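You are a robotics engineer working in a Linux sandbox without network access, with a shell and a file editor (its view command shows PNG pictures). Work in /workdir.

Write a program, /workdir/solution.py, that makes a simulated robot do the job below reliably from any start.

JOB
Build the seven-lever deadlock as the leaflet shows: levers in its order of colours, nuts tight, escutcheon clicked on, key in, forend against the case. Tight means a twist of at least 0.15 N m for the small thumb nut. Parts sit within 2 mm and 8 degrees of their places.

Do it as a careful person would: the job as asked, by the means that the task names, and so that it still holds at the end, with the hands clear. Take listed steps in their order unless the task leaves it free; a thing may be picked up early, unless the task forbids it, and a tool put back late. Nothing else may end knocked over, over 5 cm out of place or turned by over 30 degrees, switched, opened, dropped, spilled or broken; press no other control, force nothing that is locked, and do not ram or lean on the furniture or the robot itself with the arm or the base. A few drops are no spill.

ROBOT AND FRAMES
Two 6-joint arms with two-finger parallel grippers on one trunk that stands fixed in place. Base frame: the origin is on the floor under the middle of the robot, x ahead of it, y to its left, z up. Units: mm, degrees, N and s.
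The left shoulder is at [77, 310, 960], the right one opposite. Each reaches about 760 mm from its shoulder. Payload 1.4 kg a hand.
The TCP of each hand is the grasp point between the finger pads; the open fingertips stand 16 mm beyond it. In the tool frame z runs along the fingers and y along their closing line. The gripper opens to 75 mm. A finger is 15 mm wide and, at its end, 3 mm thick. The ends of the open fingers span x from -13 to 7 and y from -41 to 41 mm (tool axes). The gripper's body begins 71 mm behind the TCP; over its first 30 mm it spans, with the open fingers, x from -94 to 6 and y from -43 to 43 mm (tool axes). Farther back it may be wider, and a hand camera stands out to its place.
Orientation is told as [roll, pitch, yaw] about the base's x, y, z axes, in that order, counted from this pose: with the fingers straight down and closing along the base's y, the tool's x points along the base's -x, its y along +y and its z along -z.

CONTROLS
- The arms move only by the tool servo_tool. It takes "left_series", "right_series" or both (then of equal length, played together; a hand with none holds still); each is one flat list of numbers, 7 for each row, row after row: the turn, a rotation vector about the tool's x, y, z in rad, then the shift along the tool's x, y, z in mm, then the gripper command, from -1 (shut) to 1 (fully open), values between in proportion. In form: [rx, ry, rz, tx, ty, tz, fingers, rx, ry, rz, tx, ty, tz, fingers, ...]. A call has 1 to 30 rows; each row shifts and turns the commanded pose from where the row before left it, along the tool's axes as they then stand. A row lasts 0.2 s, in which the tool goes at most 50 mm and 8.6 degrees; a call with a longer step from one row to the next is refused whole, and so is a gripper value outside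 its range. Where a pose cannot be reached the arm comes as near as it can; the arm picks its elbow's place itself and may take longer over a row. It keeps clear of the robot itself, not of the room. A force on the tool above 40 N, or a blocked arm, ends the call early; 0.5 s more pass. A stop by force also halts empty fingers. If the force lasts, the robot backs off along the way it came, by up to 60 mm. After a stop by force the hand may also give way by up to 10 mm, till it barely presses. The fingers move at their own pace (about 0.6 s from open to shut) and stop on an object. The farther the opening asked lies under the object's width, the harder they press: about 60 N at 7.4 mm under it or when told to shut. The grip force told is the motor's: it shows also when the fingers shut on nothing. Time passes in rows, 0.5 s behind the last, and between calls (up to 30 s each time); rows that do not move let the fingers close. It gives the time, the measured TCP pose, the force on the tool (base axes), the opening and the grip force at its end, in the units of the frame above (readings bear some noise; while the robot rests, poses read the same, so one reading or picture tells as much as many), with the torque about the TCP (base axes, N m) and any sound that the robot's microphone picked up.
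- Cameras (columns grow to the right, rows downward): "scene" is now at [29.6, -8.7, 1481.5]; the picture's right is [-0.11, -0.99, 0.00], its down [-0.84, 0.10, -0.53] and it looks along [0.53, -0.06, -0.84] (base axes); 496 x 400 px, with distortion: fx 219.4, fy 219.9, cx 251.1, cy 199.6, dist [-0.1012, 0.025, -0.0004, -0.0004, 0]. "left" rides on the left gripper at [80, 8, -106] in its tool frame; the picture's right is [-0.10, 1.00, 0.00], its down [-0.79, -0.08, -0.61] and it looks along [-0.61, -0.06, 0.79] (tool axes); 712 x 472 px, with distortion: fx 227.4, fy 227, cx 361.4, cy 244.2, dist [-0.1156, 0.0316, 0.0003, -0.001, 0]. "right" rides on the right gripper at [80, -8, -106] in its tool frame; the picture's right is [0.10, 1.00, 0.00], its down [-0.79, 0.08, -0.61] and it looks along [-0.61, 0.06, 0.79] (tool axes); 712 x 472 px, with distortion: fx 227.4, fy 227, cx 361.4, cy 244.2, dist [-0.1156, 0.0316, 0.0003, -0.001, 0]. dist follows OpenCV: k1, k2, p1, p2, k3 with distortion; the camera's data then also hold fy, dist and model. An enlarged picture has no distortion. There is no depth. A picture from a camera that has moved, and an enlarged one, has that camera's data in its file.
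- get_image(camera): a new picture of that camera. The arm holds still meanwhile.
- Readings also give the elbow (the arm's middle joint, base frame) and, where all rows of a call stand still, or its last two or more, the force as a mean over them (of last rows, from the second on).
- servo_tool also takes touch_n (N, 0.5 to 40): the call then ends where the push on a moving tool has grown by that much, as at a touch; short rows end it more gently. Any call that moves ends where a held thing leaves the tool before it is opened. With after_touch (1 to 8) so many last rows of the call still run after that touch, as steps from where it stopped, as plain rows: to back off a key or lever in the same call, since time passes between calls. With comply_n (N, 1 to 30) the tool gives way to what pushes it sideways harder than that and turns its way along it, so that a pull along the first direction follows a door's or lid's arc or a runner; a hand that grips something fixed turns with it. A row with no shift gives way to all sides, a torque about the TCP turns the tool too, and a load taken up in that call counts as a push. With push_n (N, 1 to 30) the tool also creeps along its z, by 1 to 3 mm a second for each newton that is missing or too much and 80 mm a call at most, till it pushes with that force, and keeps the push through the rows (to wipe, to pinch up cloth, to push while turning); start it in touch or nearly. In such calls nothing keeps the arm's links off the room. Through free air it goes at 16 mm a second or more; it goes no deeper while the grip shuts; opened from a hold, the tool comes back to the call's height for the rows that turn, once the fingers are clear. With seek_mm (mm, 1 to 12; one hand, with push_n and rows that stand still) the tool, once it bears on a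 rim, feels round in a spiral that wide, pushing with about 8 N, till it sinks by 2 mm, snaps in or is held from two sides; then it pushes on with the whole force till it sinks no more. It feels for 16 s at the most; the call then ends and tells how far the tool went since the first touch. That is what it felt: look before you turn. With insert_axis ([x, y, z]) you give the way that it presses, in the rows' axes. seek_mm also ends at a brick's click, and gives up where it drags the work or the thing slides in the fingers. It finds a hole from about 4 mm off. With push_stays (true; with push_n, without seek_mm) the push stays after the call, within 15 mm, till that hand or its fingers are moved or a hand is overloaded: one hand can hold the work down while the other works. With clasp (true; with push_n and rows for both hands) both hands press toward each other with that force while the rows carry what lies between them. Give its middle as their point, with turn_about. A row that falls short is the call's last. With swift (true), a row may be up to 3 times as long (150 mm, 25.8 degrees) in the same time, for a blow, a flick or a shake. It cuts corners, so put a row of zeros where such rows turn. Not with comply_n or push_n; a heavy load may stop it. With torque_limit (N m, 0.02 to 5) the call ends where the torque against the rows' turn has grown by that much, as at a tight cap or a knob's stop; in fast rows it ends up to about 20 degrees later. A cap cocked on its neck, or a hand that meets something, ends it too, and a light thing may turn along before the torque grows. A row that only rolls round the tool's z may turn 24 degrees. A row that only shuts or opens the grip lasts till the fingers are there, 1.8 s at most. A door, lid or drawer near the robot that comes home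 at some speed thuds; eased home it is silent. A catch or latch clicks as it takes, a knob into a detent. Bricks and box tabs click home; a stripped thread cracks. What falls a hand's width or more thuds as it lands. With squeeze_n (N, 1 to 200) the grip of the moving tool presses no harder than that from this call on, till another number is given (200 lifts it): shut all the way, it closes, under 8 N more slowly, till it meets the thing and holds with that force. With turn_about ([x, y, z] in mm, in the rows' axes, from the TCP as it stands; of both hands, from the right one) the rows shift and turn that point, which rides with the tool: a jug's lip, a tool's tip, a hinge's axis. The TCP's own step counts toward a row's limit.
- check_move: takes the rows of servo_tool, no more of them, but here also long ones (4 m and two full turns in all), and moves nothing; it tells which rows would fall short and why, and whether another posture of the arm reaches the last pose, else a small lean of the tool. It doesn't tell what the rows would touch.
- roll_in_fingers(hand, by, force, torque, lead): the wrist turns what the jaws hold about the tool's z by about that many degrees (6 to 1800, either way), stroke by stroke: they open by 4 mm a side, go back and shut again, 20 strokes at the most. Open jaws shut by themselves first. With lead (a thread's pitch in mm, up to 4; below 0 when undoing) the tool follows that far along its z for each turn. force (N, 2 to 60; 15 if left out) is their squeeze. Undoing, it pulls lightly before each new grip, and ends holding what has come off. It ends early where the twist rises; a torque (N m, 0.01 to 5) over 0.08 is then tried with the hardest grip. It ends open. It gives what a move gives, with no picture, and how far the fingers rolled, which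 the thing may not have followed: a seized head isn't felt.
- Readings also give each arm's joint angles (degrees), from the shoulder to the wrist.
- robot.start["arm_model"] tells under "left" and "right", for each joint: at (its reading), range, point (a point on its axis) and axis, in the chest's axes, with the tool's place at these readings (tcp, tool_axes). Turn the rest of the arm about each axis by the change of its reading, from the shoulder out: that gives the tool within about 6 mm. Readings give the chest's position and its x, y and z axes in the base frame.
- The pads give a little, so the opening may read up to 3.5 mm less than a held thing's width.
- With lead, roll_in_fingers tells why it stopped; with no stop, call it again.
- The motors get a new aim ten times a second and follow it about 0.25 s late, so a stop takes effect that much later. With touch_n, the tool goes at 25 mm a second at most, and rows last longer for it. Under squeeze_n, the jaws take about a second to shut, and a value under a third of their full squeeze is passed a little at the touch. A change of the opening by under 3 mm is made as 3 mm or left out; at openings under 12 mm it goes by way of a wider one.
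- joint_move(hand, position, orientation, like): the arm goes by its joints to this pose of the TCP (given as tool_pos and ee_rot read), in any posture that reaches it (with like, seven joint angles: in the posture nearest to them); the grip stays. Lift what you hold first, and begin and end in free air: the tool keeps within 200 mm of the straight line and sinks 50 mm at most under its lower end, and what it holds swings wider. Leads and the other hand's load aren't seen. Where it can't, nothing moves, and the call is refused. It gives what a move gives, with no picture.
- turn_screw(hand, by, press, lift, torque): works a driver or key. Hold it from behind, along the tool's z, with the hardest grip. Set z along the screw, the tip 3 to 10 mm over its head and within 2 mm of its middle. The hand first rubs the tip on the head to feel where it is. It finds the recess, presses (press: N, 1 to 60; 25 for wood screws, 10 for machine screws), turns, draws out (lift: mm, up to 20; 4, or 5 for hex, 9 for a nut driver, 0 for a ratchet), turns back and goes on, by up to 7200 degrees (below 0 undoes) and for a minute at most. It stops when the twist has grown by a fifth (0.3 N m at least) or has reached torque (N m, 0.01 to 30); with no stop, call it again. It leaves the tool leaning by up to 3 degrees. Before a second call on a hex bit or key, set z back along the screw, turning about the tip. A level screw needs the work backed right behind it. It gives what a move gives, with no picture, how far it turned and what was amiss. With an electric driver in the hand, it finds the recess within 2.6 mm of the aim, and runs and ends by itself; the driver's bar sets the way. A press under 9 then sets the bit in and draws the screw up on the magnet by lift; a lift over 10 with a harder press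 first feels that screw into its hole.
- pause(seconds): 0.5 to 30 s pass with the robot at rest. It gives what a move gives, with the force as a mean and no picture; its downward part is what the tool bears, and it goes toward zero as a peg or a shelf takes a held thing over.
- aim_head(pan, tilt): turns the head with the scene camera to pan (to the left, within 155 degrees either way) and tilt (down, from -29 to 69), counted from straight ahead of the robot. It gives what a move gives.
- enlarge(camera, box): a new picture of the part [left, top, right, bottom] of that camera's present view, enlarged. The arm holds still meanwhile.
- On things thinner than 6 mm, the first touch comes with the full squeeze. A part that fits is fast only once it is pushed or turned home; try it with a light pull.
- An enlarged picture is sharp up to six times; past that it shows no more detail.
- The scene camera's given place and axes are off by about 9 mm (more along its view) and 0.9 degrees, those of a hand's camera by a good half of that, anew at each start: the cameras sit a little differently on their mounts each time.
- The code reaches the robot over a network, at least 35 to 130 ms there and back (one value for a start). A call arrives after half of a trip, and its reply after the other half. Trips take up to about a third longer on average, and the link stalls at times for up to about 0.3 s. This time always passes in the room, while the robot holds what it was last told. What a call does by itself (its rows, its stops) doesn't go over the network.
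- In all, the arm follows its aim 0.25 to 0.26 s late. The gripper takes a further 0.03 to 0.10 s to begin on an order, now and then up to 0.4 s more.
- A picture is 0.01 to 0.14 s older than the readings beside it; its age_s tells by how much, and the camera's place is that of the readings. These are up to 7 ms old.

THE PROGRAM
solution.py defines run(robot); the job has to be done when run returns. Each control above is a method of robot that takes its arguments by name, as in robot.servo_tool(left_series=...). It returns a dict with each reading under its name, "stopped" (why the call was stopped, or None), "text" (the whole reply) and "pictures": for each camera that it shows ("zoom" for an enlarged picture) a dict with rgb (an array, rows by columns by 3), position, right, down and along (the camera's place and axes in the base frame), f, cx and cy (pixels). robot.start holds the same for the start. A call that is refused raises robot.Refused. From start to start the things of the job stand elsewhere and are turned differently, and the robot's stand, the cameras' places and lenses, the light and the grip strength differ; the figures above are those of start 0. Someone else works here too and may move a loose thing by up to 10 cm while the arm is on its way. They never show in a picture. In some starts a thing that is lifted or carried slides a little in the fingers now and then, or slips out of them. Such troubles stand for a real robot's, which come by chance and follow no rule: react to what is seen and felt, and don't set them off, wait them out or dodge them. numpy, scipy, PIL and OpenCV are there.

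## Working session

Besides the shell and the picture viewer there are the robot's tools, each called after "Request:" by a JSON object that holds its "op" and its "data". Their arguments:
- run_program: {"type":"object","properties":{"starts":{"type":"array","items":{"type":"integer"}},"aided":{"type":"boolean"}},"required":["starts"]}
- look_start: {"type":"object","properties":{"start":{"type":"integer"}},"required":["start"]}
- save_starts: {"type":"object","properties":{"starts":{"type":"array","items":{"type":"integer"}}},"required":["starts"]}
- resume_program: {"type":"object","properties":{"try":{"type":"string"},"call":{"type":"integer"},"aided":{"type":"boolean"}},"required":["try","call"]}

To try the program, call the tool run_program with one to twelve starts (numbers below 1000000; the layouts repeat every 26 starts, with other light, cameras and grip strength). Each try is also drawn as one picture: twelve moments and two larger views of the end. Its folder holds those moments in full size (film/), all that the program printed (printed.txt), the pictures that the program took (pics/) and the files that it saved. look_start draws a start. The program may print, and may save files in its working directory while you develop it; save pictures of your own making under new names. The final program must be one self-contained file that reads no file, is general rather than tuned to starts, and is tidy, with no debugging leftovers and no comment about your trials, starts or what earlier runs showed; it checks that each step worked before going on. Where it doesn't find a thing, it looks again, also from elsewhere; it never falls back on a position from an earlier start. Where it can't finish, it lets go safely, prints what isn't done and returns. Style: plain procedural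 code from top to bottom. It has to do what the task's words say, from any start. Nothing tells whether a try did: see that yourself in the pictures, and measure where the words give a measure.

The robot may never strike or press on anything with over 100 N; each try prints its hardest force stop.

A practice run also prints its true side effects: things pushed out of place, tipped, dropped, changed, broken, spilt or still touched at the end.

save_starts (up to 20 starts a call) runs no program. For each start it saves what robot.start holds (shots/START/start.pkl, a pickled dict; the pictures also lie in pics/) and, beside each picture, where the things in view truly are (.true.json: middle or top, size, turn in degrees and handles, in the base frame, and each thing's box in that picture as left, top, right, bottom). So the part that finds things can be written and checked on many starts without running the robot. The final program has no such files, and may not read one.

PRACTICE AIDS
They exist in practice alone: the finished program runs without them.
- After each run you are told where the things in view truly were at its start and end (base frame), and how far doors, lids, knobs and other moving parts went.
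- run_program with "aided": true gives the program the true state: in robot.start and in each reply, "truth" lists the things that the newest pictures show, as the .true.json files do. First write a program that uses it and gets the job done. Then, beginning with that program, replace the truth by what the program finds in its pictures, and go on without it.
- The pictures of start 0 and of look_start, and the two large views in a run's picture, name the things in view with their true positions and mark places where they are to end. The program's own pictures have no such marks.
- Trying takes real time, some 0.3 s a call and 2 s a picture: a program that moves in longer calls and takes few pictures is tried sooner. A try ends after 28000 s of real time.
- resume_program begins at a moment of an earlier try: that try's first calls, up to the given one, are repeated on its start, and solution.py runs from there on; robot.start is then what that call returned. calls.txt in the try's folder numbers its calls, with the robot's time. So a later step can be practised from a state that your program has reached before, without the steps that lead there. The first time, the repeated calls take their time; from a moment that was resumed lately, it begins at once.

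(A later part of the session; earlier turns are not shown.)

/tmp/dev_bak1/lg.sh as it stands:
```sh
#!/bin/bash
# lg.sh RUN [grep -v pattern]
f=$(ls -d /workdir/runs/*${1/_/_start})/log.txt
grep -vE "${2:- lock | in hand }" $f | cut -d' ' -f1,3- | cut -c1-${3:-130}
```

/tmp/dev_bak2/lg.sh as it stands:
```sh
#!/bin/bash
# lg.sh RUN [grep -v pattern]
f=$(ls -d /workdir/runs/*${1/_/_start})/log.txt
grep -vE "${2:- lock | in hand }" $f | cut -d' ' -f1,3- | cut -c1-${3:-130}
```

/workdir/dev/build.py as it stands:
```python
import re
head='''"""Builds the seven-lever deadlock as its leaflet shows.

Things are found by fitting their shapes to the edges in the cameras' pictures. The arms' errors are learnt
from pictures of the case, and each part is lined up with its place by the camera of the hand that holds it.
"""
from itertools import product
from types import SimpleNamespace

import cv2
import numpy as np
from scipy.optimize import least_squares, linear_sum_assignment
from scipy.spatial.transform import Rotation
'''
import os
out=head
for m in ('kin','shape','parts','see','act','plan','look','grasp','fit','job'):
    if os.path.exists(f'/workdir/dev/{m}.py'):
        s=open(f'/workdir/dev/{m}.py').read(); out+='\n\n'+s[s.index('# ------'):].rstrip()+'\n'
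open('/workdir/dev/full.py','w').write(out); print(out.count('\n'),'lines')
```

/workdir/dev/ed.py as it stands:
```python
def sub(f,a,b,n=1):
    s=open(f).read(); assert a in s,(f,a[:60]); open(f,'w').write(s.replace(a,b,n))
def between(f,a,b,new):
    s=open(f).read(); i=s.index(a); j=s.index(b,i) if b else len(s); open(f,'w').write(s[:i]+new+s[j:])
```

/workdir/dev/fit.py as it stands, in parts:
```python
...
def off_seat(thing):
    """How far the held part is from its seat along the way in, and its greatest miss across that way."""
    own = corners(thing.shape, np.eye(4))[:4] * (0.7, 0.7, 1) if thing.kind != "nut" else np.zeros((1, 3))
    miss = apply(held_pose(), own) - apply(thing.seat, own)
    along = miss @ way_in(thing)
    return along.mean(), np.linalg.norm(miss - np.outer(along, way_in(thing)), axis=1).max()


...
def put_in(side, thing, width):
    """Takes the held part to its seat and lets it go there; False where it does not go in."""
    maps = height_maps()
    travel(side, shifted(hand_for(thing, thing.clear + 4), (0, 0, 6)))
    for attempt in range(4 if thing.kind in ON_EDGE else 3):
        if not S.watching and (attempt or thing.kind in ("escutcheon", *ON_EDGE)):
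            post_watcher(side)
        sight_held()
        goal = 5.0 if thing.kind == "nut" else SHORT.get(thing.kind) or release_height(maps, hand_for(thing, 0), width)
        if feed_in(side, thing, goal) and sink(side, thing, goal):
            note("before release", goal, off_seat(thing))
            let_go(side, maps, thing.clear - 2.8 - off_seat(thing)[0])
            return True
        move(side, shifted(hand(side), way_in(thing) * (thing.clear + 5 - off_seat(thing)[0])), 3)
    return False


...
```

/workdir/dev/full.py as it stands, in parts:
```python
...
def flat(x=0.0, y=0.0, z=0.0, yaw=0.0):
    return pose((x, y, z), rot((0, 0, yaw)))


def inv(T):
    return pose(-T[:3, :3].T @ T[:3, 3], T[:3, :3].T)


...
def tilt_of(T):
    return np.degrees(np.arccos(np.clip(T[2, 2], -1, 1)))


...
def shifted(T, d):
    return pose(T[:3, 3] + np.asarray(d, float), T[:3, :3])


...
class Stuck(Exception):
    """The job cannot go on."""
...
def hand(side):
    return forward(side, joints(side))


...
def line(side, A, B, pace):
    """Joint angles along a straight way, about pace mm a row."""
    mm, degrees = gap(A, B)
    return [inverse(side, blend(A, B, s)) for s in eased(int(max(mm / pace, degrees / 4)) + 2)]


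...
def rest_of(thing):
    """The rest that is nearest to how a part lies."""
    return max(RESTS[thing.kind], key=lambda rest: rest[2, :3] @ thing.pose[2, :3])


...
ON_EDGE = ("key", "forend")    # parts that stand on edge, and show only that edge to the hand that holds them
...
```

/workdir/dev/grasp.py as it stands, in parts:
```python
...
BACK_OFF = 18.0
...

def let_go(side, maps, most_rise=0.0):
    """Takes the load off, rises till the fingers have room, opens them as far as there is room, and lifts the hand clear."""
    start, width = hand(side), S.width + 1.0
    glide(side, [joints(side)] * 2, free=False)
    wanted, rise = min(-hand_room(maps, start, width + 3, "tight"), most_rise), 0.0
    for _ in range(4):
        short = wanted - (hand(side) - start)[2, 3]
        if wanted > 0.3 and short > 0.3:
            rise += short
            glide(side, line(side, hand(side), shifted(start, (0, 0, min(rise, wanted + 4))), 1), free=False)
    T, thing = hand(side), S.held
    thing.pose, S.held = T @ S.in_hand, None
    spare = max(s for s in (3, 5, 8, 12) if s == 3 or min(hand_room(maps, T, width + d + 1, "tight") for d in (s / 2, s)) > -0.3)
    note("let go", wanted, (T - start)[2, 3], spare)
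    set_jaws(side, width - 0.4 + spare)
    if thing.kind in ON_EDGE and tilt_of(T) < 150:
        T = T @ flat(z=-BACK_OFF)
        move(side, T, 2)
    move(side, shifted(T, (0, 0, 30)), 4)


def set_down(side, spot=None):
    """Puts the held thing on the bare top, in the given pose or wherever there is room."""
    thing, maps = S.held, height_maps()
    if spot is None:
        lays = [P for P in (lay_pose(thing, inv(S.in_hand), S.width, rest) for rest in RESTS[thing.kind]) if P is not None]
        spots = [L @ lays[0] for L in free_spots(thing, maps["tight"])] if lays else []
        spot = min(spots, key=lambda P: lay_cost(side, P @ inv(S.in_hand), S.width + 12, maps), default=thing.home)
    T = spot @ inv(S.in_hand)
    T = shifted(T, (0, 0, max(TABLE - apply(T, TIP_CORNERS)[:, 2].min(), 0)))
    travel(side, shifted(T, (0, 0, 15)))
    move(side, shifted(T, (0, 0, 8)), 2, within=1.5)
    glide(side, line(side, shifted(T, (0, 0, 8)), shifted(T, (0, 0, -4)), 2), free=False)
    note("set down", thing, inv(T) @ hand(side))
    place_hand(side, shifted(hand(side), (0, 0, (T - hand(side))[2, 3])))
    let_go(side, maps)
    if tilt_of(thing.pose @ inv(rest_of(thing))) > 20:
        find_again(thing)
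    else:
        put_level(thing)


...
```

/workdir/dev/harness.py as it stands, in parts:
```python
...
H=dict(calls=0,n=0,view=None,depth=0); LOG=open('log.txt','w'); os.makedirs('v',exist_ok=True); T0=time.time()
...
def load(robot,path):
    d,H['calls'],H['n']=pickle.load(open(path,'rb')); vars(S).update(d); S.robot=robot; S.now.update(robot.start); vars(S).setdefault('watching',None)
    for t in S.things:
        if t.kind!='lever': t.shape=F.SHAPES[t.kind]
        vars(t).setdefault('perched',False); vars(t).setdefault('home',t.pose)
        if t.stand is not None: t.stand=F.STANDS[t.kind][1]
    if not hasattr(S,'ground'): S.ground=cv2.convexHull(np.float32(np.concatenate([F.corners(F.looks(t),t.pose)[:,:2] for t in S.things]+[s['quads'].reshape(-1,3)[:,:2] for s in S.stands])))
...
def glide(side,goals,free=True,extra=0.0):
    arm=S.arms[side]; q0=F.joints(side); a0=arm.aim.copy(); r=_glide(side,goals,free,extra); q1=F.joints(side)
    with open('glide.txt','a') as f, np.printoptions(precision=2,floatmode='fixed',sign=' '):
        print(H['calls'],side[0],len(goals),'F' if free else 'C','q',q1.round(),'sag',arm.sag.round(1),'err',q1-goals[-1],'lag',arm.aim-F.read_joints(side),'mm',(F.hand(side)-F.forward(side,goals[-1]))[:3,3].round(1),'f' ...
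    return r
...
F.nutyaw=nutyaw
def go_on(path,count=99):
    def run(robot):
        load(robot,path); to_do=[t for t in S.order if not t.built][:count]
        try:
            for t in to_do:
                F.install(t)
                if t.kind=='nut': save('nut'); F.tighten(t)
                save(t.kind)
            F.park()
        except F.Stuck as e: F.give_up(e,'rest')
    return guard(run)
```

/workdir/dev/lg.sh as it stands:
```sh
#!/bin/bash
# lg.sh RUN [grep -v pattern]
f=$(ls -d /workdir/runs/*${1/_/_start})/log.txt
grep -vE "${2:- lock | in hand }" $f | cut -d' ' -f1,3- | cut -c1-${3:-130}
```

```bash
cd /workdir/dev; ./lg.sh 39_2 'sight|let go| lock |bearings|in hand' 150 | head -50
```

```text
148 v34 plan slide right [34.0 -6.2 -1.3|-8.6 -55.3 -159.8] 8.42 inf 46.40 [390.0 -218.5 757.4|-110.0 0.7 0.7]
150 v35 locate slide (0.83) [1.6 4.8 1.7|-0.3 0.2 0.6]
156 v35 at grip [0.2 0.0 -0.8|0.0 0.0 0.2]
157 v35 gripped 28.20 28.40
162 v35 set down slide [0.3 -3.0 2.7|0.1 -0.2 0.1]
167 v36 lying slide ((0.75 6.38 [390.1 -210.2 755.7|-142.4 -3.9 1.2]) (0.75 6.37 [390.1 -210.2 755.7|-142.4 -3.9 1.2]) (0.74 6.37 [390.1 -210.3 755.7|
169 v37 confirm slide [390.1 -210.2 755.7|-142.4 -3.9 1.2] ((0.84 6.78 [388.0 -210.7 761.9|-142.6 -2.4 1.3]) (0.84 6.77 [388.1 -210.6 761.8|-142.2 -2.
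169 v37 found again slide [387.9 -210.9 758.5|-142.0 -2.6 0.9] False
169 v37 plan slide right [34.4 -6.1 -1.2|0.0 58.6 170.2] 6.00 inf 46.40 [360.0 -278.4 756.8|-111.0 -0.0 -0.0]
171 v38 locate slide (0.80) [1.3 2.1 -1.2|-0.3 0.1 0.9]
173 v38 at grip [0.4 0.0 0.4|-0.1 -0.2 -0.0]
174 v38 gripped 28.50 28.40
179 v38 set down slide [1.6 -0.6 2.4|-0.1 0.2 0.1]
184 v39 lying slide ((0.87 8.23 [359.7 -269.2 755.0|-142.6 -2.7 1.4]) (0.87 8.17 [359.7 -269.2 754.9|-142.6 -2.7 1.4]) (0.76 6.92 [357.9 -269.0 759.3|
186 v40 confirm slide [359.7 -269.2 755.0|-142.6 -2.7 1.4] ((0.85 7.44 [363.5 -268.0 758.6|-142.8 -1.4 1.3]) (0.85 7.39 [363.3 -268.2 758.9|-142.8 -1.
186 v40 found again slide [363.4 -268.3 758.5|-142.0 -1.6 0.6] False
186 v40 plan slide right [34.4 -6.1 -1.2|0.0 58.6 170.2] 6.00 inf 46.40 [390.0 -218.4 756.8|-111.0 -0.0 -0.0]
188 v41 locate slide (0.79) [-3.1 -0.1 -1.3|-0.3 0.1 0.7]
191 v41 at grip [0.1 0.4 1.0|-0.0 0.0 0.0]
192 v41 gripped 28.50 28.40
197 v41 set down slide [2.0 -1.6 1.4|0.1 0.4 0.3]
202 v42 lying slide ((0.82 7.44 [392.3 -186.9 764.6|-178.5 9.5 13.6]) (0.82 7.42 [392.3 -186.9 764.6|-178.5 9.5 13.6]) (0.59 4.56 [392.0 -186.7 762.0|
204 v43 confirm slide [392.3 -186.9 764.6|-178.5 9.5 13.6] ((0.87 7.69 [390.7 -185.2 763.7|-178.8 9.8 13.2]) (0.87 7.69 [390.7 -185.2 763.7|-178.9 9.7
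204 v43 found again slide [390.8 -185.3 761.5|-178.7 9.8 13.7] False
204 v43 plan slide right [35.1 -0.0 -10.5|13.8 0.0 179.5] 4.00 inf 43.60 [390.0 -205.9 758.5|142.0 0.0 0.0]
206 v44 locate slide (0.85) [0.8 -1.2 -2.4|0.0 -0.1 0.6]
208 v44 at grip [0.5 -0.1 0.5|0.1 0.2 0.1]
209 v44 gripped 25.40 25.60
216 v44 set down slide [-3.4 -2.4 -5.8|-0.1 -0.5 0.8]
219 v44 plan slide right [34.4 6.1 -1.2|-0.0 58.6 -170.2] 8.00 inf 46.40 [390.0 -231.6 756.8|111.0 0.0 0.0]
221 v45 locate slide (0.17) [2.1 -0.9 -0.0|-0.0 -0.0 -8.5]
222 v46 locate slide (0.32) [0.9 -5.3 0.3|0.0 0.0 -14.1]
224 v47 lying slide ((0.80 7.02 [394.9 -205.8 757.2|-177.4 19.6 13.8]) (0.79 7.00 [394.9 -205.9 757.1|-177.4 19.6 13.8]) (0.79 6.99 [394.9 -205.8 757.
227 v48 confirm slide [394.9 -205.8 757.2|-177.4 19.6 13.8] ((0.85 7.37 [394.9 -205.4 765.4|-177.5 20.6 13.3]) (0.85 7.37 [394.9 -205.4 765.3|-177.5 2
227 v48 found again slide [395.0 -205.6 761.5|-177.2 20.6 13.6] False
227 v48 plan slide right [35.1 -0.0 -10.5|13.8 0.0 179.5] 4.00 inf 43.60 [390.0 -205.9 758.5|142.0 0.0 0.0]
229 v49 locate slide (0.84) [0.3 0.0 -2.6|0.1 -0.1 0.1]
234 v49 at grip [0.3 -1.0 0.1|0.0 -0.0 -0.0]
235 v49 gripped 25.40 25.60
241 v49 set down slide [-2.0 -2.5 -4.4|-0.1 -0.3 0.5]
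244 v49 plan slide right [34.4 6.1 -1.2|-0.0 58.6 -170.2] 8.00 inf 46.40 [390.0 -231.6 756.8|111.0 0.0 0.0]
246 v50 locate slide (0.76) [-0.7 1.7 -3.4|-0.1 0.1 -9.0]
246 v50 plan slide right [34.4 6.1 -1.2|-0.0 58.6 -170.2] 8.00 inf 46.40 [390.0 -231.6 756.8|111.0 0.0 0.0]
248 v51 locate slide (0.76) [-0.3 1.3 -3.3|-0.1 0.1 0.2]
251 v51 at grip [-0.7 -0.3 0.3|-0.0 -0.1 0.1]
252 v51 gripped 28.50 28.40
257 v51 set down slide [0.7 -0.3 0.9|-0.1 0.0 0.0]
262 v52 lying slide ((0.86 8.06 [392.2 -260.0 763.9|178.8 8.5 -14.1]) (0.86 7.98 [392.2 -260.0 763.8|178.7 8.6 -13.9]) (0.86 7.98 [392.3 -260.0 763.7|
264 v53 confirm slide [392.2 -260.0 763.9|178.8 8.5 -14.1] ((0.80 7.11 [391.4 -261.7 763.0|178.5 9.1 -14.6]) (0.80 7.08 [391.4 -261.8 762.9|178.6 9.3 
264 v53 found again slide [391.2 -261.7 761.5|178.8 9.1 -13.8] False
```

```bash
cd /workdir/dev; cat > e.py <<'EOF'
from ed import *
sub('grasp.py','''    glide(side, line(side, shifted(T, (0, 0, 8)), shifted(T, (0, 0, -4)), 2), free=False)
''','''    for start, end in ((8, 1), (1, -3), (-3, -7), (-7, -11), (-11, -15)):
        glide(side, line(side, shifted(T, (0, 0, start)), shifted(T, (0, 0, end)), 2), free=False)
        if (hand(side) - T)[2, 3] > end + 3.5:
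            break
''')
sub('grasp.py','''    let_go(side, maps)
    if tilt_of''','''    let_go(side, maps, back_off=BACK_OFF)
    if tilt_of''')
sub('grasp.py','def let_go(side, maps, most_rise=0.0):','def let_go(side, maps, most_rise=0.0, back_off=0.0):')
sub('grasp.py','''    if thing.kind in ON_EDGE and tilt_of(T) < 150:
        T = T @ flat(z=-BACK_OFF)''','''    if back_off and tilt_of(T) < 160:
        T = T @ flat(z=-back_off)''')
sub('fit.py','let_go(side, maps, thing.clear - 2.8 - off_seat(thing)[0])','let_go(side, maps, thing.clear - 2.8 - off_seat(thing)[0], BACK_OFF * (thing.kind == "key" and width > 5))')
sub('grasp.py','if tilt_of(thing.pose @ inv(rest_of(thing))) > 20:','if tilt_of(thing.pose @ inv(rest_of(thing))) > 25:')
sub('harness.py','''def go_on(path,count=99):
    def run(robot):
        load(robot,path);''','''_plan=F.plan_for
def plan_for(t,fine=False):
    H['plans']=H.get('plans',0)+(not fine)
    if H['plans']>H.get('most',999): raise F.Stuck('plan limit')
    return _plan(t,fine)
F.plan_for=plan_for
def go_on(path,count=99):
    def run(robot):
        H['most']=8*count; load(robot,path);''')
EOF
python3 e.py; python3 build.py; grep -h 'plan forend\|plan key' ../runs/03[4-7]*/log.txt | cut -d' ' -f5-14 | head -40; ./lg.sh 39_2 'sight|let go| lock |bearings|in hand|lying|confirm|grip|locate' 150 | tail -n +24 | cut -c1-140
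```

```text
2320 lines
key right [-0.0 -6.8 67.1|-100.8 100.8 41.8] 8.57 0.00 21.70
forend right [-0.0 -41.8 39.8|-105.4 105.4 36.3] 8.79 0.03 22
key right [-0.0 -3.7 68.7|-114.0 114.0 24.2] 1.12 1.11 21.70
forend right [-0.0 -41.8 39.8|-105.4 105.4 36.3] 7.89 0.22 22
key right [-0.0 -2.5 68.8|-118.1 118.1 17.7] 1.10 0.00 21.70
forend right [-0.0 -4.8 40.3|-109.8 109.8 30.4] 2.74 0.80 22
key right [-0.0 -5.8 67.8|-105.4 105.4 36.3] 4.76 0.00 21.70
forend right [-0.0 -42.8 39.1|-100.8 100.8 41.8] 10.04 0.00 22
key right [-0.0 -2.5 68.8|-118.1 118.1 17.7] 0.68 0.00 21.70
forend right [0.0 0.4 40.0|127.3 -127.3 -0.0] 0.30 0.73 22
key right [-0.0 -4.8 68.3|-109.8 109.8 30.4] 3.01 0.00 21.70
forend right [-0.0 -23.7 40.7|-114.0 114.0 24.2] 2.41 0.67 22
key right [0.0 0.4 68.0|127.3 -127.3 -0.0] 0.00 0.00 21.70
forend right [0.0 0.4 40.0|127.3 -127.3 -0.0] 0.00 0.73 22
key right [-0.0 -3.7 68.7|-114.0 114.0 24.2] 1.12 0.00 21.70
forend right [-0.0 -1.3 40.6|-122.0 122.0 10.7] 0.58 0.75 22
key right [-0.0 -2.5 68.8|-118.1 118.1 17.7] 0.68 0.00 21.70
key right [-13.4 0.0 26.0|0.0 70.0 0.0] 2.24 inf 23.50
forend right [0.0 -19.6 40.0|127.3 -127.3 -0.0] 1.00 0.30 22
forend right [0.0 -19.6 40.0|127.3 -127.3 -0.0] 1.00 0.30 22
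forend right [0.0 -19.6 40.0|127.3 -127.3 -0.0] 1.00 0.30 22
key right [-0.0 -2.5 68.8|-118.1 118.1 17.7] 0.68 0.00 21.70
forend right [0.0 -19.6 40.0|127.3 -127.3 -0.0] 1.00 0.47 22
forend right [0.0 -19.6 40.0|127.3 -127.3 -0.0] 1.00 0.47 22
forend right [0.0 -19.6 40.0|127.3 -127.3 -0.0] 1.00 0.47 22
key right [-0.0 -3.7 68.7|-114.0 114.0 24.2] 1.12 0.00 21.70
key right [13.1 -0.0 25.5|99.3 -0.0 -150.1] 0.46 inf 23.50
key right [12.1 0.0 65.1|159.7 -0.0 -83.1] 3.09 4.73 43.60
forend right [-0.0 -21.3 40.6|-122.0 122.0 10.7] 1.40 0.32 22
forend right [-14.4 -23.8 19.2|-159.7 0.0 -83.1] 1.09 inf 58.50
forend right [-14.4 -23.8 19.2|-159.7 0.0 -83.1] 6.09 inf 52.50
forend right [-14.4 -23.8 19.2|-159.7 0.0 -83.1] 1.09 inf 58.50
forend right [-14.4 -9.6 17.0|-69.3 69.3 -69.3] 4.00 inf 52
forend right [-13.3 -23.8 20.8|-167.5 0.0 -66.0] 2.75 inf 58.50
forend right [-14.6 -4.6 17.0|82.4 42.9 42.9] 7.09 inf 52
forend left [-14.6 -9.6 17.0|-69.3 69.3 -69.3] 6.00 inf 52
forend left [-13.3 -23.8 20.8|-167.5 0.0 -66.0] 2.75 inf 58.50
forend right [0.0 -19.6 40.0|127.3 -127.3 -0.0] 1.00 0.33 22
forend left [-14.4 -23.8 8.3|0.0 55.0 0.0] 1.09 inf 58.50
forend right [-13.3 33.8 20.8|-167.5 0.0 -66.0] 4.75 inf 38.50
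284 v58 plan slide right [35.1 -0.0 -10.5|13.8 0.0 179.5] 4.00 inf 43.60 [390.0 -205.9 758.5|142.0 0.0 0.0]
295 v59 set down slide [-1.6 1.4 -0.3|-0.1 -0.5 -0.5]
298 v59 plan slide right [34.4 6.1 -1.2|-0.0 58.6 -170.2] 8.00 inf 46.40 [390.0 -231.6 756.8|111.0 0.0 0.0]
305 v63 found again slide [393.5 -221.6 761.5|178.4 13.0 -13.7] False
305 v63 plan slide right [35.1 -0.0 -10.5|13.8 0.0 179.5] 4.00 inf 43.60 [390.0 -205.9 758.5|142.0 0.0 0.0]
318 v64 set down slide [-0.4 0.1 -0.8|0.0 -0.3 0.1]
321 v64 plan slide right [34.4 6.1 -1.2|-0.0 58.6 -170.2] 8.00 inf 46.40 [390.0 -231.6 756.8|111.0 0.0 0.0]
328 v68 found again slide [390.6 -221.4 761.5|178.5 12.5 -13.7] False
328 v68 plan slide right [35.1 -0.0 -10.5|13.8 0.0 179.5] 4.00 inf 43.60 [390.0 -205.9 758.5|142.0 0.0 0.0]
339 v69 set down slide [0.1 1.6 0.0|-0.0 0.1 0.2]
342 v69 plan slide right [34.4 6.1 -1.2|-0.0 58.6 -170.2] 8.00 inf 46.40 [390.0 -231.6 756.8|111.0 0.0 0.0]
352 v70 set down slide [-0.5 1.0 -0.2|-0.2 -0.3 0.1]
359 v72 found again slide [393.2 -262.7 761.5|178.5 12.1 -13.7] False
359 v72 plan slide right [35.1 -0.0 -10.5|13.8 0.0 179.5] 4.00 inf 43.60 [390.0 -205.9 758.5|142.0 0.0 0.0]
369 v73 set down slide [0.5 0.2 -1.1|-0.1 0.0 0.1]
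372 v73 plan slide right [34.4 6.1 -1.2|-0.0 58.6 -170.2] 8.00 inf 46.40 [390.0 -231.6 756.8|111.0 0.0 0.0]
379 v77 found again slide [391.3 -222.3 761.5|178.2 14.9 -13.7] False
379 v77 plan slide right [35.1 -0.0 -10.5|13.8 0.0 179.5] 4.00 inf 43.60 [390.0 -205.9 758.5|142.0 0.0 0.0]
390 v78 set down slide [0.5 0.5 0.6|-0.1 -0.2 -0.1]
393 v78 plan slide right [34.4 6.1 -1.2|-0.0 58.6 -170.2] 8.00 inf 46.40 [390.0 -231.6 756.8|111.0 0.0 0.0]
400 v82 found again slide [389.2 -221.4 761.5|178.5 11.7 -13.7] False
400 v82 plan slide right [35.1 -0.0 -10.5|13.8 0.0 179.5] 4.00 inf 43.60 [390.0 -205.9 758.5|142.0 0.0 0.0]
411 v83 set down slide [-1.0 0.1 0.1|-0.2 -0.5 0.3]
414 v83 plan slide right [34.4 6.1 -1.2|-0.0 58.6 -170.2] 8.00 inf 46.40 [390.0 -231.6 756.8|111.0 0.0 0.0]
425 v84 set down slide [1.7 -0.9 1.5|-0.0 0.2 -0.2]
433 v86 found again slide [389.7 -264.6 761.5|178.7 9.9 -13.7] False
433 v86 plan slide right [35.1 -0.0 -10.5|13.8 0.0 179.5] 4.00 inf 43.60 [390.0 -205.9 758.5|142.0 0.0 0.0]
444 v87 set down slide [-0.0 0.0 0.6|0.1 0.1 0.2]
447 v87 plan slide right [34.4 6.1 -1.2|-0.0 58.6 -170.2] 8.00 inf 46.40 [390.0 -231.6 756.8|111.0 0.0 0.0]
455 v91 found again slide [389.3 -219.8 761.5|178.3 13.7 -13.7] False
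```

```bash
cd /workdir; ls; ls dev; cat solution.py; wc -l dev/*.py | tail -40
```

```text
dev
mont.py
pics
runs
shots
show_truth.py
solution.py
start0
__pycache__
a.py
act.py
b1.py
bak32
bak35
bak37
build.py
c10.py
c11.py
c3.py
c4.py
c5.py
c6.py
c7.py
c8.py
c9.py
case2.pkl
case3.pkl
caseT.pkl
dbg.py
e.py
e1.py
e2.py
ed.py
f1.py
f2.py
f3.py
f4.py
f5.py
f6.py
final.py
fing.pkl
fit.py
full.py
g1.py
grasp.py
harness.py
job.py
k1.py
kin.py
layouts.pkl
lg.sh
look.py
lv.py
m1.py
m2.py
m3.py
old.py
old_files
p1.py
p2.py
p3.py
p4.py
p5.py
p6.py
parts.py
plan.py
q1.py
raw.py
res.sh
rob0.py
s1.py
s2.py
s3.py
s4.py
see.py
shape.py
sm.py
stub.py
t1.py
t2.py
v.py
vw.py
w2.py
x1.py
x2.py
z.py
z2.py
import sys; sys.path.insert(0,'/workdir/dev')
from harness import *
run=go_on('/workdir/runs/037_start2/cp_148.pkl',1)
   358 dev/grasp.py
   107 dev/harness.py
    92 dev/job.py
    29 dev/k1.py
   129 dev/kin.py
   556 dev/look.py
    17 dev/lv.py
    37 dev/m1.py
    38 dev/m2.py
    10 dev/m3.py
     7 dev/old.py
    21 dev/p1.py
    32 dev/p2.py
    22 dev/p3.py
    16 dev/p4.py
    29 dev/p5.py
    18 dev/p6.py
   150 dev/parts.py
   156 dev/plan.py
    24 dev/q1.py
     9 dev/raw.py
    60 dev/rob0.py
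    13 dev/s1.py
    16 dev/s2.py
    18 dev/s3.py
    20 dev/s4.py
   201 dev/see.py
    96 dev/shape.py
    21 dev/sm.py
     3 dev/stub.py
     8 dev/t1.py
     7 dev/t2.py
     6 dev/v.py
    29 dev/vw.py
    29 dev/w2.py
    43 dev/x1.py
    64 dev/x2.py
    10 dev/z.py
    10 dev/z2.py
  5916 total
```

```bash
cd /workdir/dev; cat kin.py shape.py parts.py
```

```text
import cv2
import numpy as np
from scipy.spatial.transform import Rotation

# ---------------------------------------------------------------- poses
FINGERS_DOWN = np.diag([-1.0, 1.0, -1.0])


def pose(p=(0, 0, 0), R=None):
    T = np.eye(4)
    T[:3, 3] = p
    if R is not None:
        T[:3, :3] = R
    return T


def rot(v):
    """Rotation matrix of a rotation vector in degrees."""
    return cv2.Rodrigues(np.radians(np.array(v, float)))[0]


def rotvec(R):
    return np.degrees(Rotation.from_matrix(R).as_rotvec())


def flat(x=0.0, y=0.0, z=0.0, yaw=0.0):
    return pose((x, y, z), rot((0, 0, yaw)))


def inv(T):
    return pose(-T[:3, :3].T @ T[:3, 3], T[:3, :3].T)


def apply(T, pts):
    return np.asarray(pts, float) @ T[:3, :3].T + T[:3, 3]


def yaw_of(T):
    return np.degrees(np.arctan2(T[1, 0], T[0, 0]))


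def tilt_of(T):
    return np.degrees(np.arccos(np.clip(T[2, 2], -1, 1)))


def wrap(a):
    return (a + 180.0) % 360.0 - 180.0


def gap(A, B):
    """Distance in mm and angle in degrees between two poses."""
    return np.linalg.norm(A[:3, 3] - B[:3, 3]), np.linalg.norm(rotvec(A[:3, :3].T @ B[:3, :3]))


def blend(A, B, s):
    return pose(A[:3, 3] + s * (B[:3, 3] - A[:3, 3]), A[:3, :3] @ rot(s * rotvec(A[:3, :3].T @ B[:3, :3])))


def shifted(T, d):
    return pose(T[:3, 3] + np.asarray(d, float), T[:3, :3])


# ---------------------------------------------------------------- arm kinematics
SIGN = {"left": 1.0, "right": -1.0}
Q_LOW = np.array([-148.0, -88, 25, -88, 2, -118])
Q_HIGH = np.array([173.0, 118, 175, 88, 178, 118])
SHOULDER_Z = 960.0
UPPER, FORE, FORE_BEND = 264.0, np.hypot(60, 245), np.degrees(np.arctan2(60, 245))
WRIST, HAND_Z, HAND_X = 74.0, 166.3, 44.0


def links(side, q):
    """Elbow, wrist joint, wrist centre and tool pose for the six joint angles."""
    s = SIGN[side]
    R = rot((0, 0, -s * q[0]))
    p = np.array([60.0, 300 * s, SHOULDER_Z]) + R @ (20, 0, 0)
    elbow = p + R @ rot((0, q[1], 0)) @ (0, 0, UPPER)
    joint = elbow + R @ rot((0, q[1] + q[2], 0)) @ (-60, 0, 245)
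    R = R @ rot((0, q[1] + q[2] + q[3], 0))
    centre = joint + R @ (0, 0, WRIST)
    R = R @ rot((-s * q[4], 0, 0)) @ rot((0, q[5], 0)) @ rot((90 * s, 0, 0))
    return elbow, joint, centre, pose(centre + R @ (HAND_X, 0, HAND_Z), R)


def forward(side, q):
    return links(side, q)[3]


def inverse(side, T):
    """Joint angles (elbow up) for a tool pose; the arm is straight where the pose is too far."""
    s = SIGN[side]
    R = T[:3, :3]
    w = T[:3, 3] - R @ (HAND_X, 0, HAND_Z) - (60.0, 300 * s, SHOULDER_Z)
    a = np.arctan2(w[1], w[0])
    c, n = np.cos(a), np.sin(a)
    L = np.array([[c, n, 0], [-n, c, 0], [0, 0, 1]]) @ R
    pitch = np.arctan2(L[0, 2], L[2, 2]) % (2 * np.pi)
    r = np.hypot(w[0], w[1]) - 20 - WRIST * np.sin(pitch)
    h = w[2] - WRIST * np.cos(pitch)
    k = (r * r + h * h - UPPER ** 2 - FORE ** 2) / (2 * UPPER * FORE)
    bend = np.arccos(np.clip(k, -1, 1))
    q1 = np.arctan2(r, h) - np.arctan2(FORE * np.sin(bend), UPPER + FORE * np.cos(bend))
    c, n = np.cos(pitch), np.sin(pitch)
    M = np.array([[c, 0, -n], [0, 1, 0], [n, 0, c]]) @ L
    q4 = np.arctan2(M[2, 2], -s * M[1, 2])
    q5 = np.arctan2(s * M[0, 1], M[0, 0])
    return np.degrees([-s * a, q1, bend, pitch - q1 - bend, q4, q5]) + (0, 0, FORE_BEND, -FORE_BEND, 0, 0)


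def joint_room(q):
    """The least room left to a joint's end, in degrees."""
    return min((q - Q_LOW).min(), (Q_HIGH - q).min())


def read_pose(reply, side):
    R = Rotation.from_euler("xyz", reply[side + "_ee_rot"], degrees=True).as_matrix()
    return pose(reply[side + "_tool_pos"], R @ FINGERS_DOWN)


def tool_pose(p, yaw=0.0, lean=0.0):
    """Fingers down, turned by yaw about the vertical, then leaned about their closing line."""
    return pose(p, rot((0, 0, yaw)) @ FINGERS_DOWN @ rot((0, lean, 0)))


def jacobian(side, q):
    """Shift (mm) and turn (rad) of the tool, in base axes, for each radian of each joint."""
    T = forward(side, q)
    steps = [forward(side, q + 0.01 * e) for e in np.eye(6)]
    return np.array([np.r_[S[:3, 3] - T[:3, 3], np.radians(rotvec(S[:3, :3] @ T[:3, :3].T))] for S in steps]).T / np.radians(0.01)
import numpy as np
from kin import *

# ---------------------------------------------------------------- solid shapes
# A shape is a dict: "quads" (its faces, for hiding), "ends" (its edges), "sides" (the two face normals at each edge).


def circle(x, y, d, n=24, turn=0.0):
    a = np.radians(turn) + np.arange(n) * 2 * np.pi / n
    return np.stack([x + d / 2 * np.cos(a), y + d / 2 * np.sin(a)], 1)


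def rect(x0, x1, y0, y1, r=0.0):
    if not r:
        return np.array([(x0, y0), (x1, y0), (x1, y1), (x0, y1)], float)
    mids = ((x0 + r, y0 + r), (x1 - r, y0 + r), (x1 - r, y1 - r), (x0 + r, y1 - r))
    return np.concatenate([circle(x, y, 2 * r, 16, 180 + 90 * k)[:5] for k, (x, y) in enumerate(mids)])


def keyhole(y, d, width, end):
    """Outline of a keyhole: round at y, its slot reaching down to end."""
    a = np.arcsin(width / d)
    t = np.linspace(a, 2 * np.pi - a, 19) - np.pi / 2
    return np.vstack([np.stack([d / 2 * np.cos(t), y + d / 2 * np.sin(t)], 1), [(-width / 2, end), (width / 2, end)]])


def cap(rings, z, up):
    """Cuts a flat face with holes into trapezoids."""
    a = np.concatenate(rings).astype(float)
    b = np.concatenate([np.roll(r, -1, 0) for r in rings])
    xs = np.unique(np.round(a[:, 0], 3))
    quads = []
    for x0, x1 in zip(xs[:-1], xs[1:]):
        k = (a[:, 0] > (x0 + x1) / 2) != (b[:, 0] > (x0 + x1) / 2)
        y = a[k, 1:] + (np.array([x0, x1]) - a[k, :1]) * (b[k, 1:] - a[k, 1:]) / (b[k, :1] - a[k, :1])
        y = y[np.argsort(y.sum(1))]
        for lo, hi in zip(y[0::2], y[1::2]):
            quads.append([(x0, lo[0], z), (x1, lo[1], z), (x1, hi[1] + 1e-4, z), (x0, hi[0] + 1e-4, z)][::up])
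    return np.array(quads).reshape(-1, 4, 3)


def loft(levels, holes=(), foot=True):
    """A solid through the (height, outline) levels, with straight holes; foot: whether its lowest rim shows as an edge."""
    quads, ends, sides = [], [], []
    (z0, lowest), (z1, highest) = levels[0], levels[-1]
    for k, rings in enumerate([levels] + [[(z0, h), (z1, h)] for h in holes]):
        p = np.asarray(rings[0][1], float)
        way = 1 if (np.sum(p[:, 0] * np.roll(p[:, 1], -1) - p[:, 1] * np.roll(p[:, 0], -1)) > 0) == (k == 0) else -1
        rings = [np.c_[np.asarray(r, float)[::way], np.full(len(r), z)] for z, r in rings]
        below = np.tile((0.0, 0.0, -1.0), (len(p), 1))
        for i, a in enumerate(rings):
            n = np.tile((0.0, 0.0, 1.0), (len(p), 1))
            if i + 1 < len(rings):
                b = rings[i + 1]
                n = np.cross(np.roll(b, -1, 0) - a, b - np.roll(a, -1, 0))
                n /= np.linalg.norm(n, axis=1, keepdims=True)
                quads.append(np.stack([a, np.roll(a, -1, 0), np.roll(b, -1, 0), b], 1))
                ends.append(np.stack([a, b], 1))
                sides.append(np.stack([n, np.roll(n, 1, 0)], 1))
            if i or foot:
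                ends.append(np.stack([a, np.roll(a, -1, 0)], 1))
                sides.append(np.stack([n, below], 1))
            below = n
    quads += [cap([lowest, *holes], z0, -1), cap([highest, *holes], z1, 1)]
    return {"quads": np.concatenate(quads), "ends": np.concatenate(ends), "sides": np.concatenate(sides)}


def solid(outline, z0, z1, holes=(), foot=True):
    return loft([(z0, outline), (z1, outline)], holes, foot)


def block(x0, x1, y0, y1, z0, z1, foot=True):
    return solid(rect(x0, x1, y0, y1), z0, z1, foot=foot)


def pin(x, y, d, z0, z1, tip, taper):
    return loft([(z0, circle(x, y, d)), (z1 - taper, circle(x, y, d)), (z1, circle(x, y, tip))])


def cushion(x0, x1, y0, y1, z0, z1, r):
    """A block with rounded edges."""
    steps = ((z0, 0), (z1 - r, 0), (z1 - 0.5 * r, 0.134 * r), (z1 - 0.134 * r, 0.5 * r), (z1, 0.95 * r))
    return loft([(z, rect(x0 + e, x1 - e, y0 + e, y1 - e, r - e)) for z, e in steps])


def join(*shapes):
    return {k: np.concatenate([s[k] for s in shapes]) for k in ("quads", "ends", "sides")}


def placed(shape, T):
    return {"quads": apply(T, shape["quads"]), "ends": apply(T, shape["ends"]), "sides": shape["sides"] @ T[:3, :3].T}


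def plain(shape):
    """The shape as something that only hides what is behind it."""
    return {"quads": shape["quads"], "ends": shape["ends"][:0], "sides": shape["sides"][:0]}
from shape import *

# ---------------------------------------------------------------- the kit
# Each part's frame lies under its middle, with the axes that it has in the lock.
# The lock's frame lies on the table under the case: x runs toward the bolt, y toward the levers.
TABLE = 740.0
FLOOR, RIM, LEVER, TAIL, COVER = 25.0, 48.0, 2.62, 3.5, 4.0
PIVOT, POCKET, STUDS = (-32.0, 10.0), (-4.0, -15.0), ((-39.0, -17.0), (36.0, -16.0))
PIVOT_TOP, STUD_TOP = 51.4, 63.1
KEYHOLE = keyhole(3.4, 6.55, 3.3, -7.2)
SHEET = rect(-210, 210, 0, 297)
PANEL_X, PANEL_Y, PANEL_W, PANEL_H = -200.7, 8.6, 66.9, 86.0
BELLIES = ((1.2, 6.5), (2.1, 7.5), (2.9, 9.0), (3.6, 10.3), (4.3, 11.0))


def upright(shape):
    """Stands a shape that was drawn lying down on edge: its x, y and z become y, z and x."""
    return placed(shape, pose(R=[[0, 0, 1], [1, 0, 0], [0, 1, 0]]))


def case_shape():
    x, y = POCKET
    wall = [(-50, -29), (-47.24, -29), (-47.24, 26.24), (47.24, 26.24), (47.24, 23.57), (50, 23.57), (50, 29), (-50, 29)]
    return join(cushion(-65.9, 43.4, -51.27, 51.27, -0.5, 7.6, 2.15),
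                *[solid(circle(-56.24, side * 41.12, 12, 6, -7.5), 7, 11.36) for side in (-1, 1)],
                block(-41.87, 31.84, -38.6, -29.35, 7, 28.9), block(-41.87, 31.84, 29.35, 38.6, 7, 28.9),
                block(-46, 37.5, -28.1, 28.1, 7, 21.8), block(-50, 50, -29, 29, 21.8, FLOOR),
                solid(wall, FLOOR, 47.6), block(-47.24, 47.24, -29, -26.24, FLOOR, 33.5), block(47.24, 50, -29, -3.4, FLOOR, 47.6),
                solid(rect(x - 10, x + 10, y - 11.1, y + 11.1), FLOOR, FLOOR + 3, [rect(x - 8.55, x + 8.55, y - 9.5, y + 9.5)]),
                pin(*PIVOT, 6, FLOOR, PIVOT_TOP, 4.16, 1.92), upright(pin(-16.8, 35.5, 4, 50, 59, 2.4, 1.6)),
                *[solid(circle(*stud, 9.07), FLOOR, RIM) for stud in STUDS], *[pin(*stud, 5, RIM, STUD_TOP, 3, 1.2) for stud in STUDS])


def lever_shape(cut):
    depth, half = BELLIES[cut]
    belly = [(5 + half * t, -12 + depth * (1 - t * t)) for t in np.linspace(-1, 1, 7)]
    edge = [(-31, 5.8), (-31, -5.8), (-25, -9), (-14, -12), *belly, (30, -12), (31, -10.5), (31, 9), (27, 12), (-14, 12), (-25, 9)]
    low, high = 0.95 * (cut - 2) - 2, 0.95 * (cut - 2) + 2
    gate = [(3.8, -4), (9.6, -4), (9.6, low), (14, low), (14, -4), (19.8, -4), (19.8, 4), (14, 4), (14, high), (9.6, high), (9.6, 4), (3.8, 4)]
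    return solid(edge, 0, LEVER, [circle(-23, 0, 6.5), gate])


def slide_shape():
    tail = [(-53.5, -10), (-22.6, -10), (-22.6, -6), (-12.3, -6), (-12.3, -10), (22.75, -10), (22.75, 10), (-53.5, 10)]
    stump = [(z, rect(-5.5 - r, -5.5 + r, -r, r)) for z, r in ((TAIL, 2.43), (20.8, 2.43), (22.4, 1.45))]
    return join(solid(tail, 0, TAIL, [rect(-49, -35.45, -3.5, 3.5)]), loft(stump), block(22.75, 53.5, -12.85, 12.85, 0, 13.3))


def cover_shape():
    x, y = POCKET
    holes = [circle(*PIVOT, 6.6), rect(x - 7.4, x + 7.4, y - 9.85, y + 9.85), *[circle(*stud, 5.8) for stud in STUDS]]
    return solid(rect(-50, 50, -29, 29, 2), 0, COVER, holes)


def key_shape():
    bow = circle(0, 0, 2, 32) * (12.8, 10.9) + (0, 58.8)
    return join(solid(circle(0, 0, 5.5), 0, 48), block(-1.2, 1.2, -9.4, -2.5, 0.8, 17), solid(circle(0, 0, 7.9), 36.7, 39.2),
                upright(solid(bow, -1.85, 1.85, [circle(0, 62.6, 7.6)])))


def forend_shape():
    holes = [rect(-3.5, 23.5, 6, 21.5), circle(-17, 17, 6.2), circle(-37, 17, 4.8), circle(37, 17, 4.8)]
    return upright(solid(rect(-44, 44, 0, 34, 3), -2, 2, holes))


def leaflet_shape():
    """The leaflet's sheet, in its own plane, with the lines between its panels."""
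    xs, ys = PANEL_X + PANEL_W * np.arange(7), PANEL_Y + PANEL_H * np.arange(4)
    lines = [[(xs[0], y), (xs[-1], y)] for y in ys] + [[(x, ys[int(k in (3, 5))]), (x, ys[-1])] for k, x in enumerate(xs)]
    lines += list(zip(SHEET, np.roll(SHEET, -1, 0)))
    strips = [np.c_[rect(-210, 210, y, y + 9), np.full(4, -0.5)] for y in range(0, 297, 9)]
    return {"quads": np.array(strips), "ends": np.pad(np.array(lines), ((0, 0), (0, 0), (0, 1))),
            "sides": np.tile([(0, 0, 1.0), (0, 0, -1.0)], (len(lines), 1, 1))}


def finger_shape():
    levels = ((-48, -66, 6.5, 1.5, 23), (-32, -46, 6.5, 1.0, 16.2), (-10.6, -27.8, 6.5, 0.2, 7.2), (7, -12.9, 6.5, 0, 3.85),
              (15.16, -5.6, 6.16, 0, 2.5), (16, -3.05, 5, 0.64, 2.3))
    return loft([(z, rect(back, front, inner, outer)) for z, back, front, inner, outer in levels], foot=False)


def fingers(opening):
    """Both fingers in the tool's frame."""
    one = placed(SHAPES["finger"], flat(y=opening / 2))
    other = placed(one, np.diag([1.0, -1, 1, 1]))
    return {**join(one, {**other, "quads": other["quads"][:, ::-1]}), "crease": -2}


def socket(outline, height, hole):
    """A stand with a hole that a part stands in; only its outer edges are sought in pictures."""
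    hollow = join(solid(outline, -6, 0), solid(outline, 0, height, [hole]))
    return {**solid(outline, -6, height), "quads": hollow["quads"]}


def resting(kind, turn):
    """A part's pose, turned so, on a level top with its middle over the origin."""
    points = apply(pose(R=rot(turn)), SHAPES[kind]["quads"]).reshape(-1, 3)
    return pose(-np.r_[points[:, :2].min(0) / 2 + points[:, :2].max(0) / 2, points[:, 2].min()], rot(turn))


SHAPES = {
    "case": case_shape(),
    "leaflet": leaflet_shape(),
    "guide": solid(rect(-8.11, 8.11, -9.12, 9.12, 2), 0, 22.5, [keyhole(3.52, 6.56, 3.3, -7)]),
    "slide": slide_shape(),
    "lever": lever_shape(2),
    "cover": cover_shape(),
    "nut": join(loft([(2.75, circle(0, 0, 20.3, 48)), (11, circle(0, 0, 19.95, 48))], [circle(0, 0, 5.4)]), solid(circle(0, 0, 12), 0, 2.75)),
    "escutcheon": join(solid(rect(-10.8, 10.8, -13.3, 13.3, 6.7), 4, 12, [KEYHOLE]), solid(rect(-7, 7, -9.3, 9.3, 1.5), 0, 4, [KEYHOLE])),
    "key": key_shape(),
    "forend": forend_shape(),
    "finger": finger_shape(),
}
# The turns in which a part may come to lie when it falls, and all its rests: upright, and turned so.
SIDES = [(90, 0, 0), (-90, 0, 0), (0, 90, 0), (0, -90, 0)]
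TUMBLES = {
    "guide": SIDES,
    "slide": [*SIDES[:2], (142, 0, 0), (-142, 0, 0), (179.5, 0, -13.8)],
    "lever": [(180, 0, 0)],
    "cover": [(180, 0, 0)],
    "nut": [SIDES[0], (180, 0, 0)],
    "escutcheon": [*SIDES, (180, 0, 0)],
    "key": [*SIDES[2:], (87, 0, 0)],
    "forend": SIDES[2:],
}
RESTS = {kind: [np.eye(4)] + [resting(kind, turn) for turn in turns] for kind, turns in TUMBLES.items()}
# What some of the parts rest on at first, in the part's frame, and how high it holds them.
STANDS = {
    "lever": (18.0, plain(join(block(-29, 29, -31, 31, -18, -8), block(-20, -14, -31, 31, -8, 0), block(14, 20, -31, 31, -8, 0)))),
    "cover": (18.0, join(block(-35, 35, -27, 27, -18, -8), block(-35, 35, -17.9, -12.1, -8, 0), block(-35, 35, 12.1, 17.9, -8, 0))),
    "key": (6.0, socket(rect(-30, 30, -31.5, 24.5), 21.7, rect(-6, 6, -13, 6))),
    "forend": (6.0, socket(rect(-22, 22, -52, 52), 7.8, rect(-5, 5, -48, 48))),
}
# Flat outlines by which each kind is searched for on the whole top.
MARKS = {
    "case": SHAPES["case"],
    "guide": solid(rect(-8, 8, -9, 9, 2), 21.5, 22, [keyhole(3.5, 6.5, 3.3, -7)]),
    "slide": solid(rect(-53.5, 22.75, -10, 10), 3, TAIL, [rect(-49, -35.5, -3.5, 3.5)]),
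    "lever": SHAPES["lever"],
    "cover": STANDS["cover"][1],
    "nut": solid(circle(0, 0, 20), 10.5, 11, [circle(0, 0, 5.4)]),
    "escutcheon": solid(rect(-10.8, 10.8, -13.3, 13.3, 6.7), 11.5, 12, [KEYHOLE]),
    "key": block(-30, 30, -31.5, 24.5, 21.2, 21.7),
    "forend": block(-22, 22, -52, 52, 7.3, 7.8),
}
# The guide stands loose in its pocket: the fingers keep out of this room round it.
GUIDE_ROOM = block(-10, 10, -11, 11, 0, 23.3)
# The trunk that carries the arms, and the head's mast.
TRUNK_X, TRUNK_Z = 166.0, 893.0
ROBOT = plain(join(block(-100, TRUNK_X, -410, 410, 800, TRUNK_Z), block(-100, 70, -50, 50, 893, 1300)))
```

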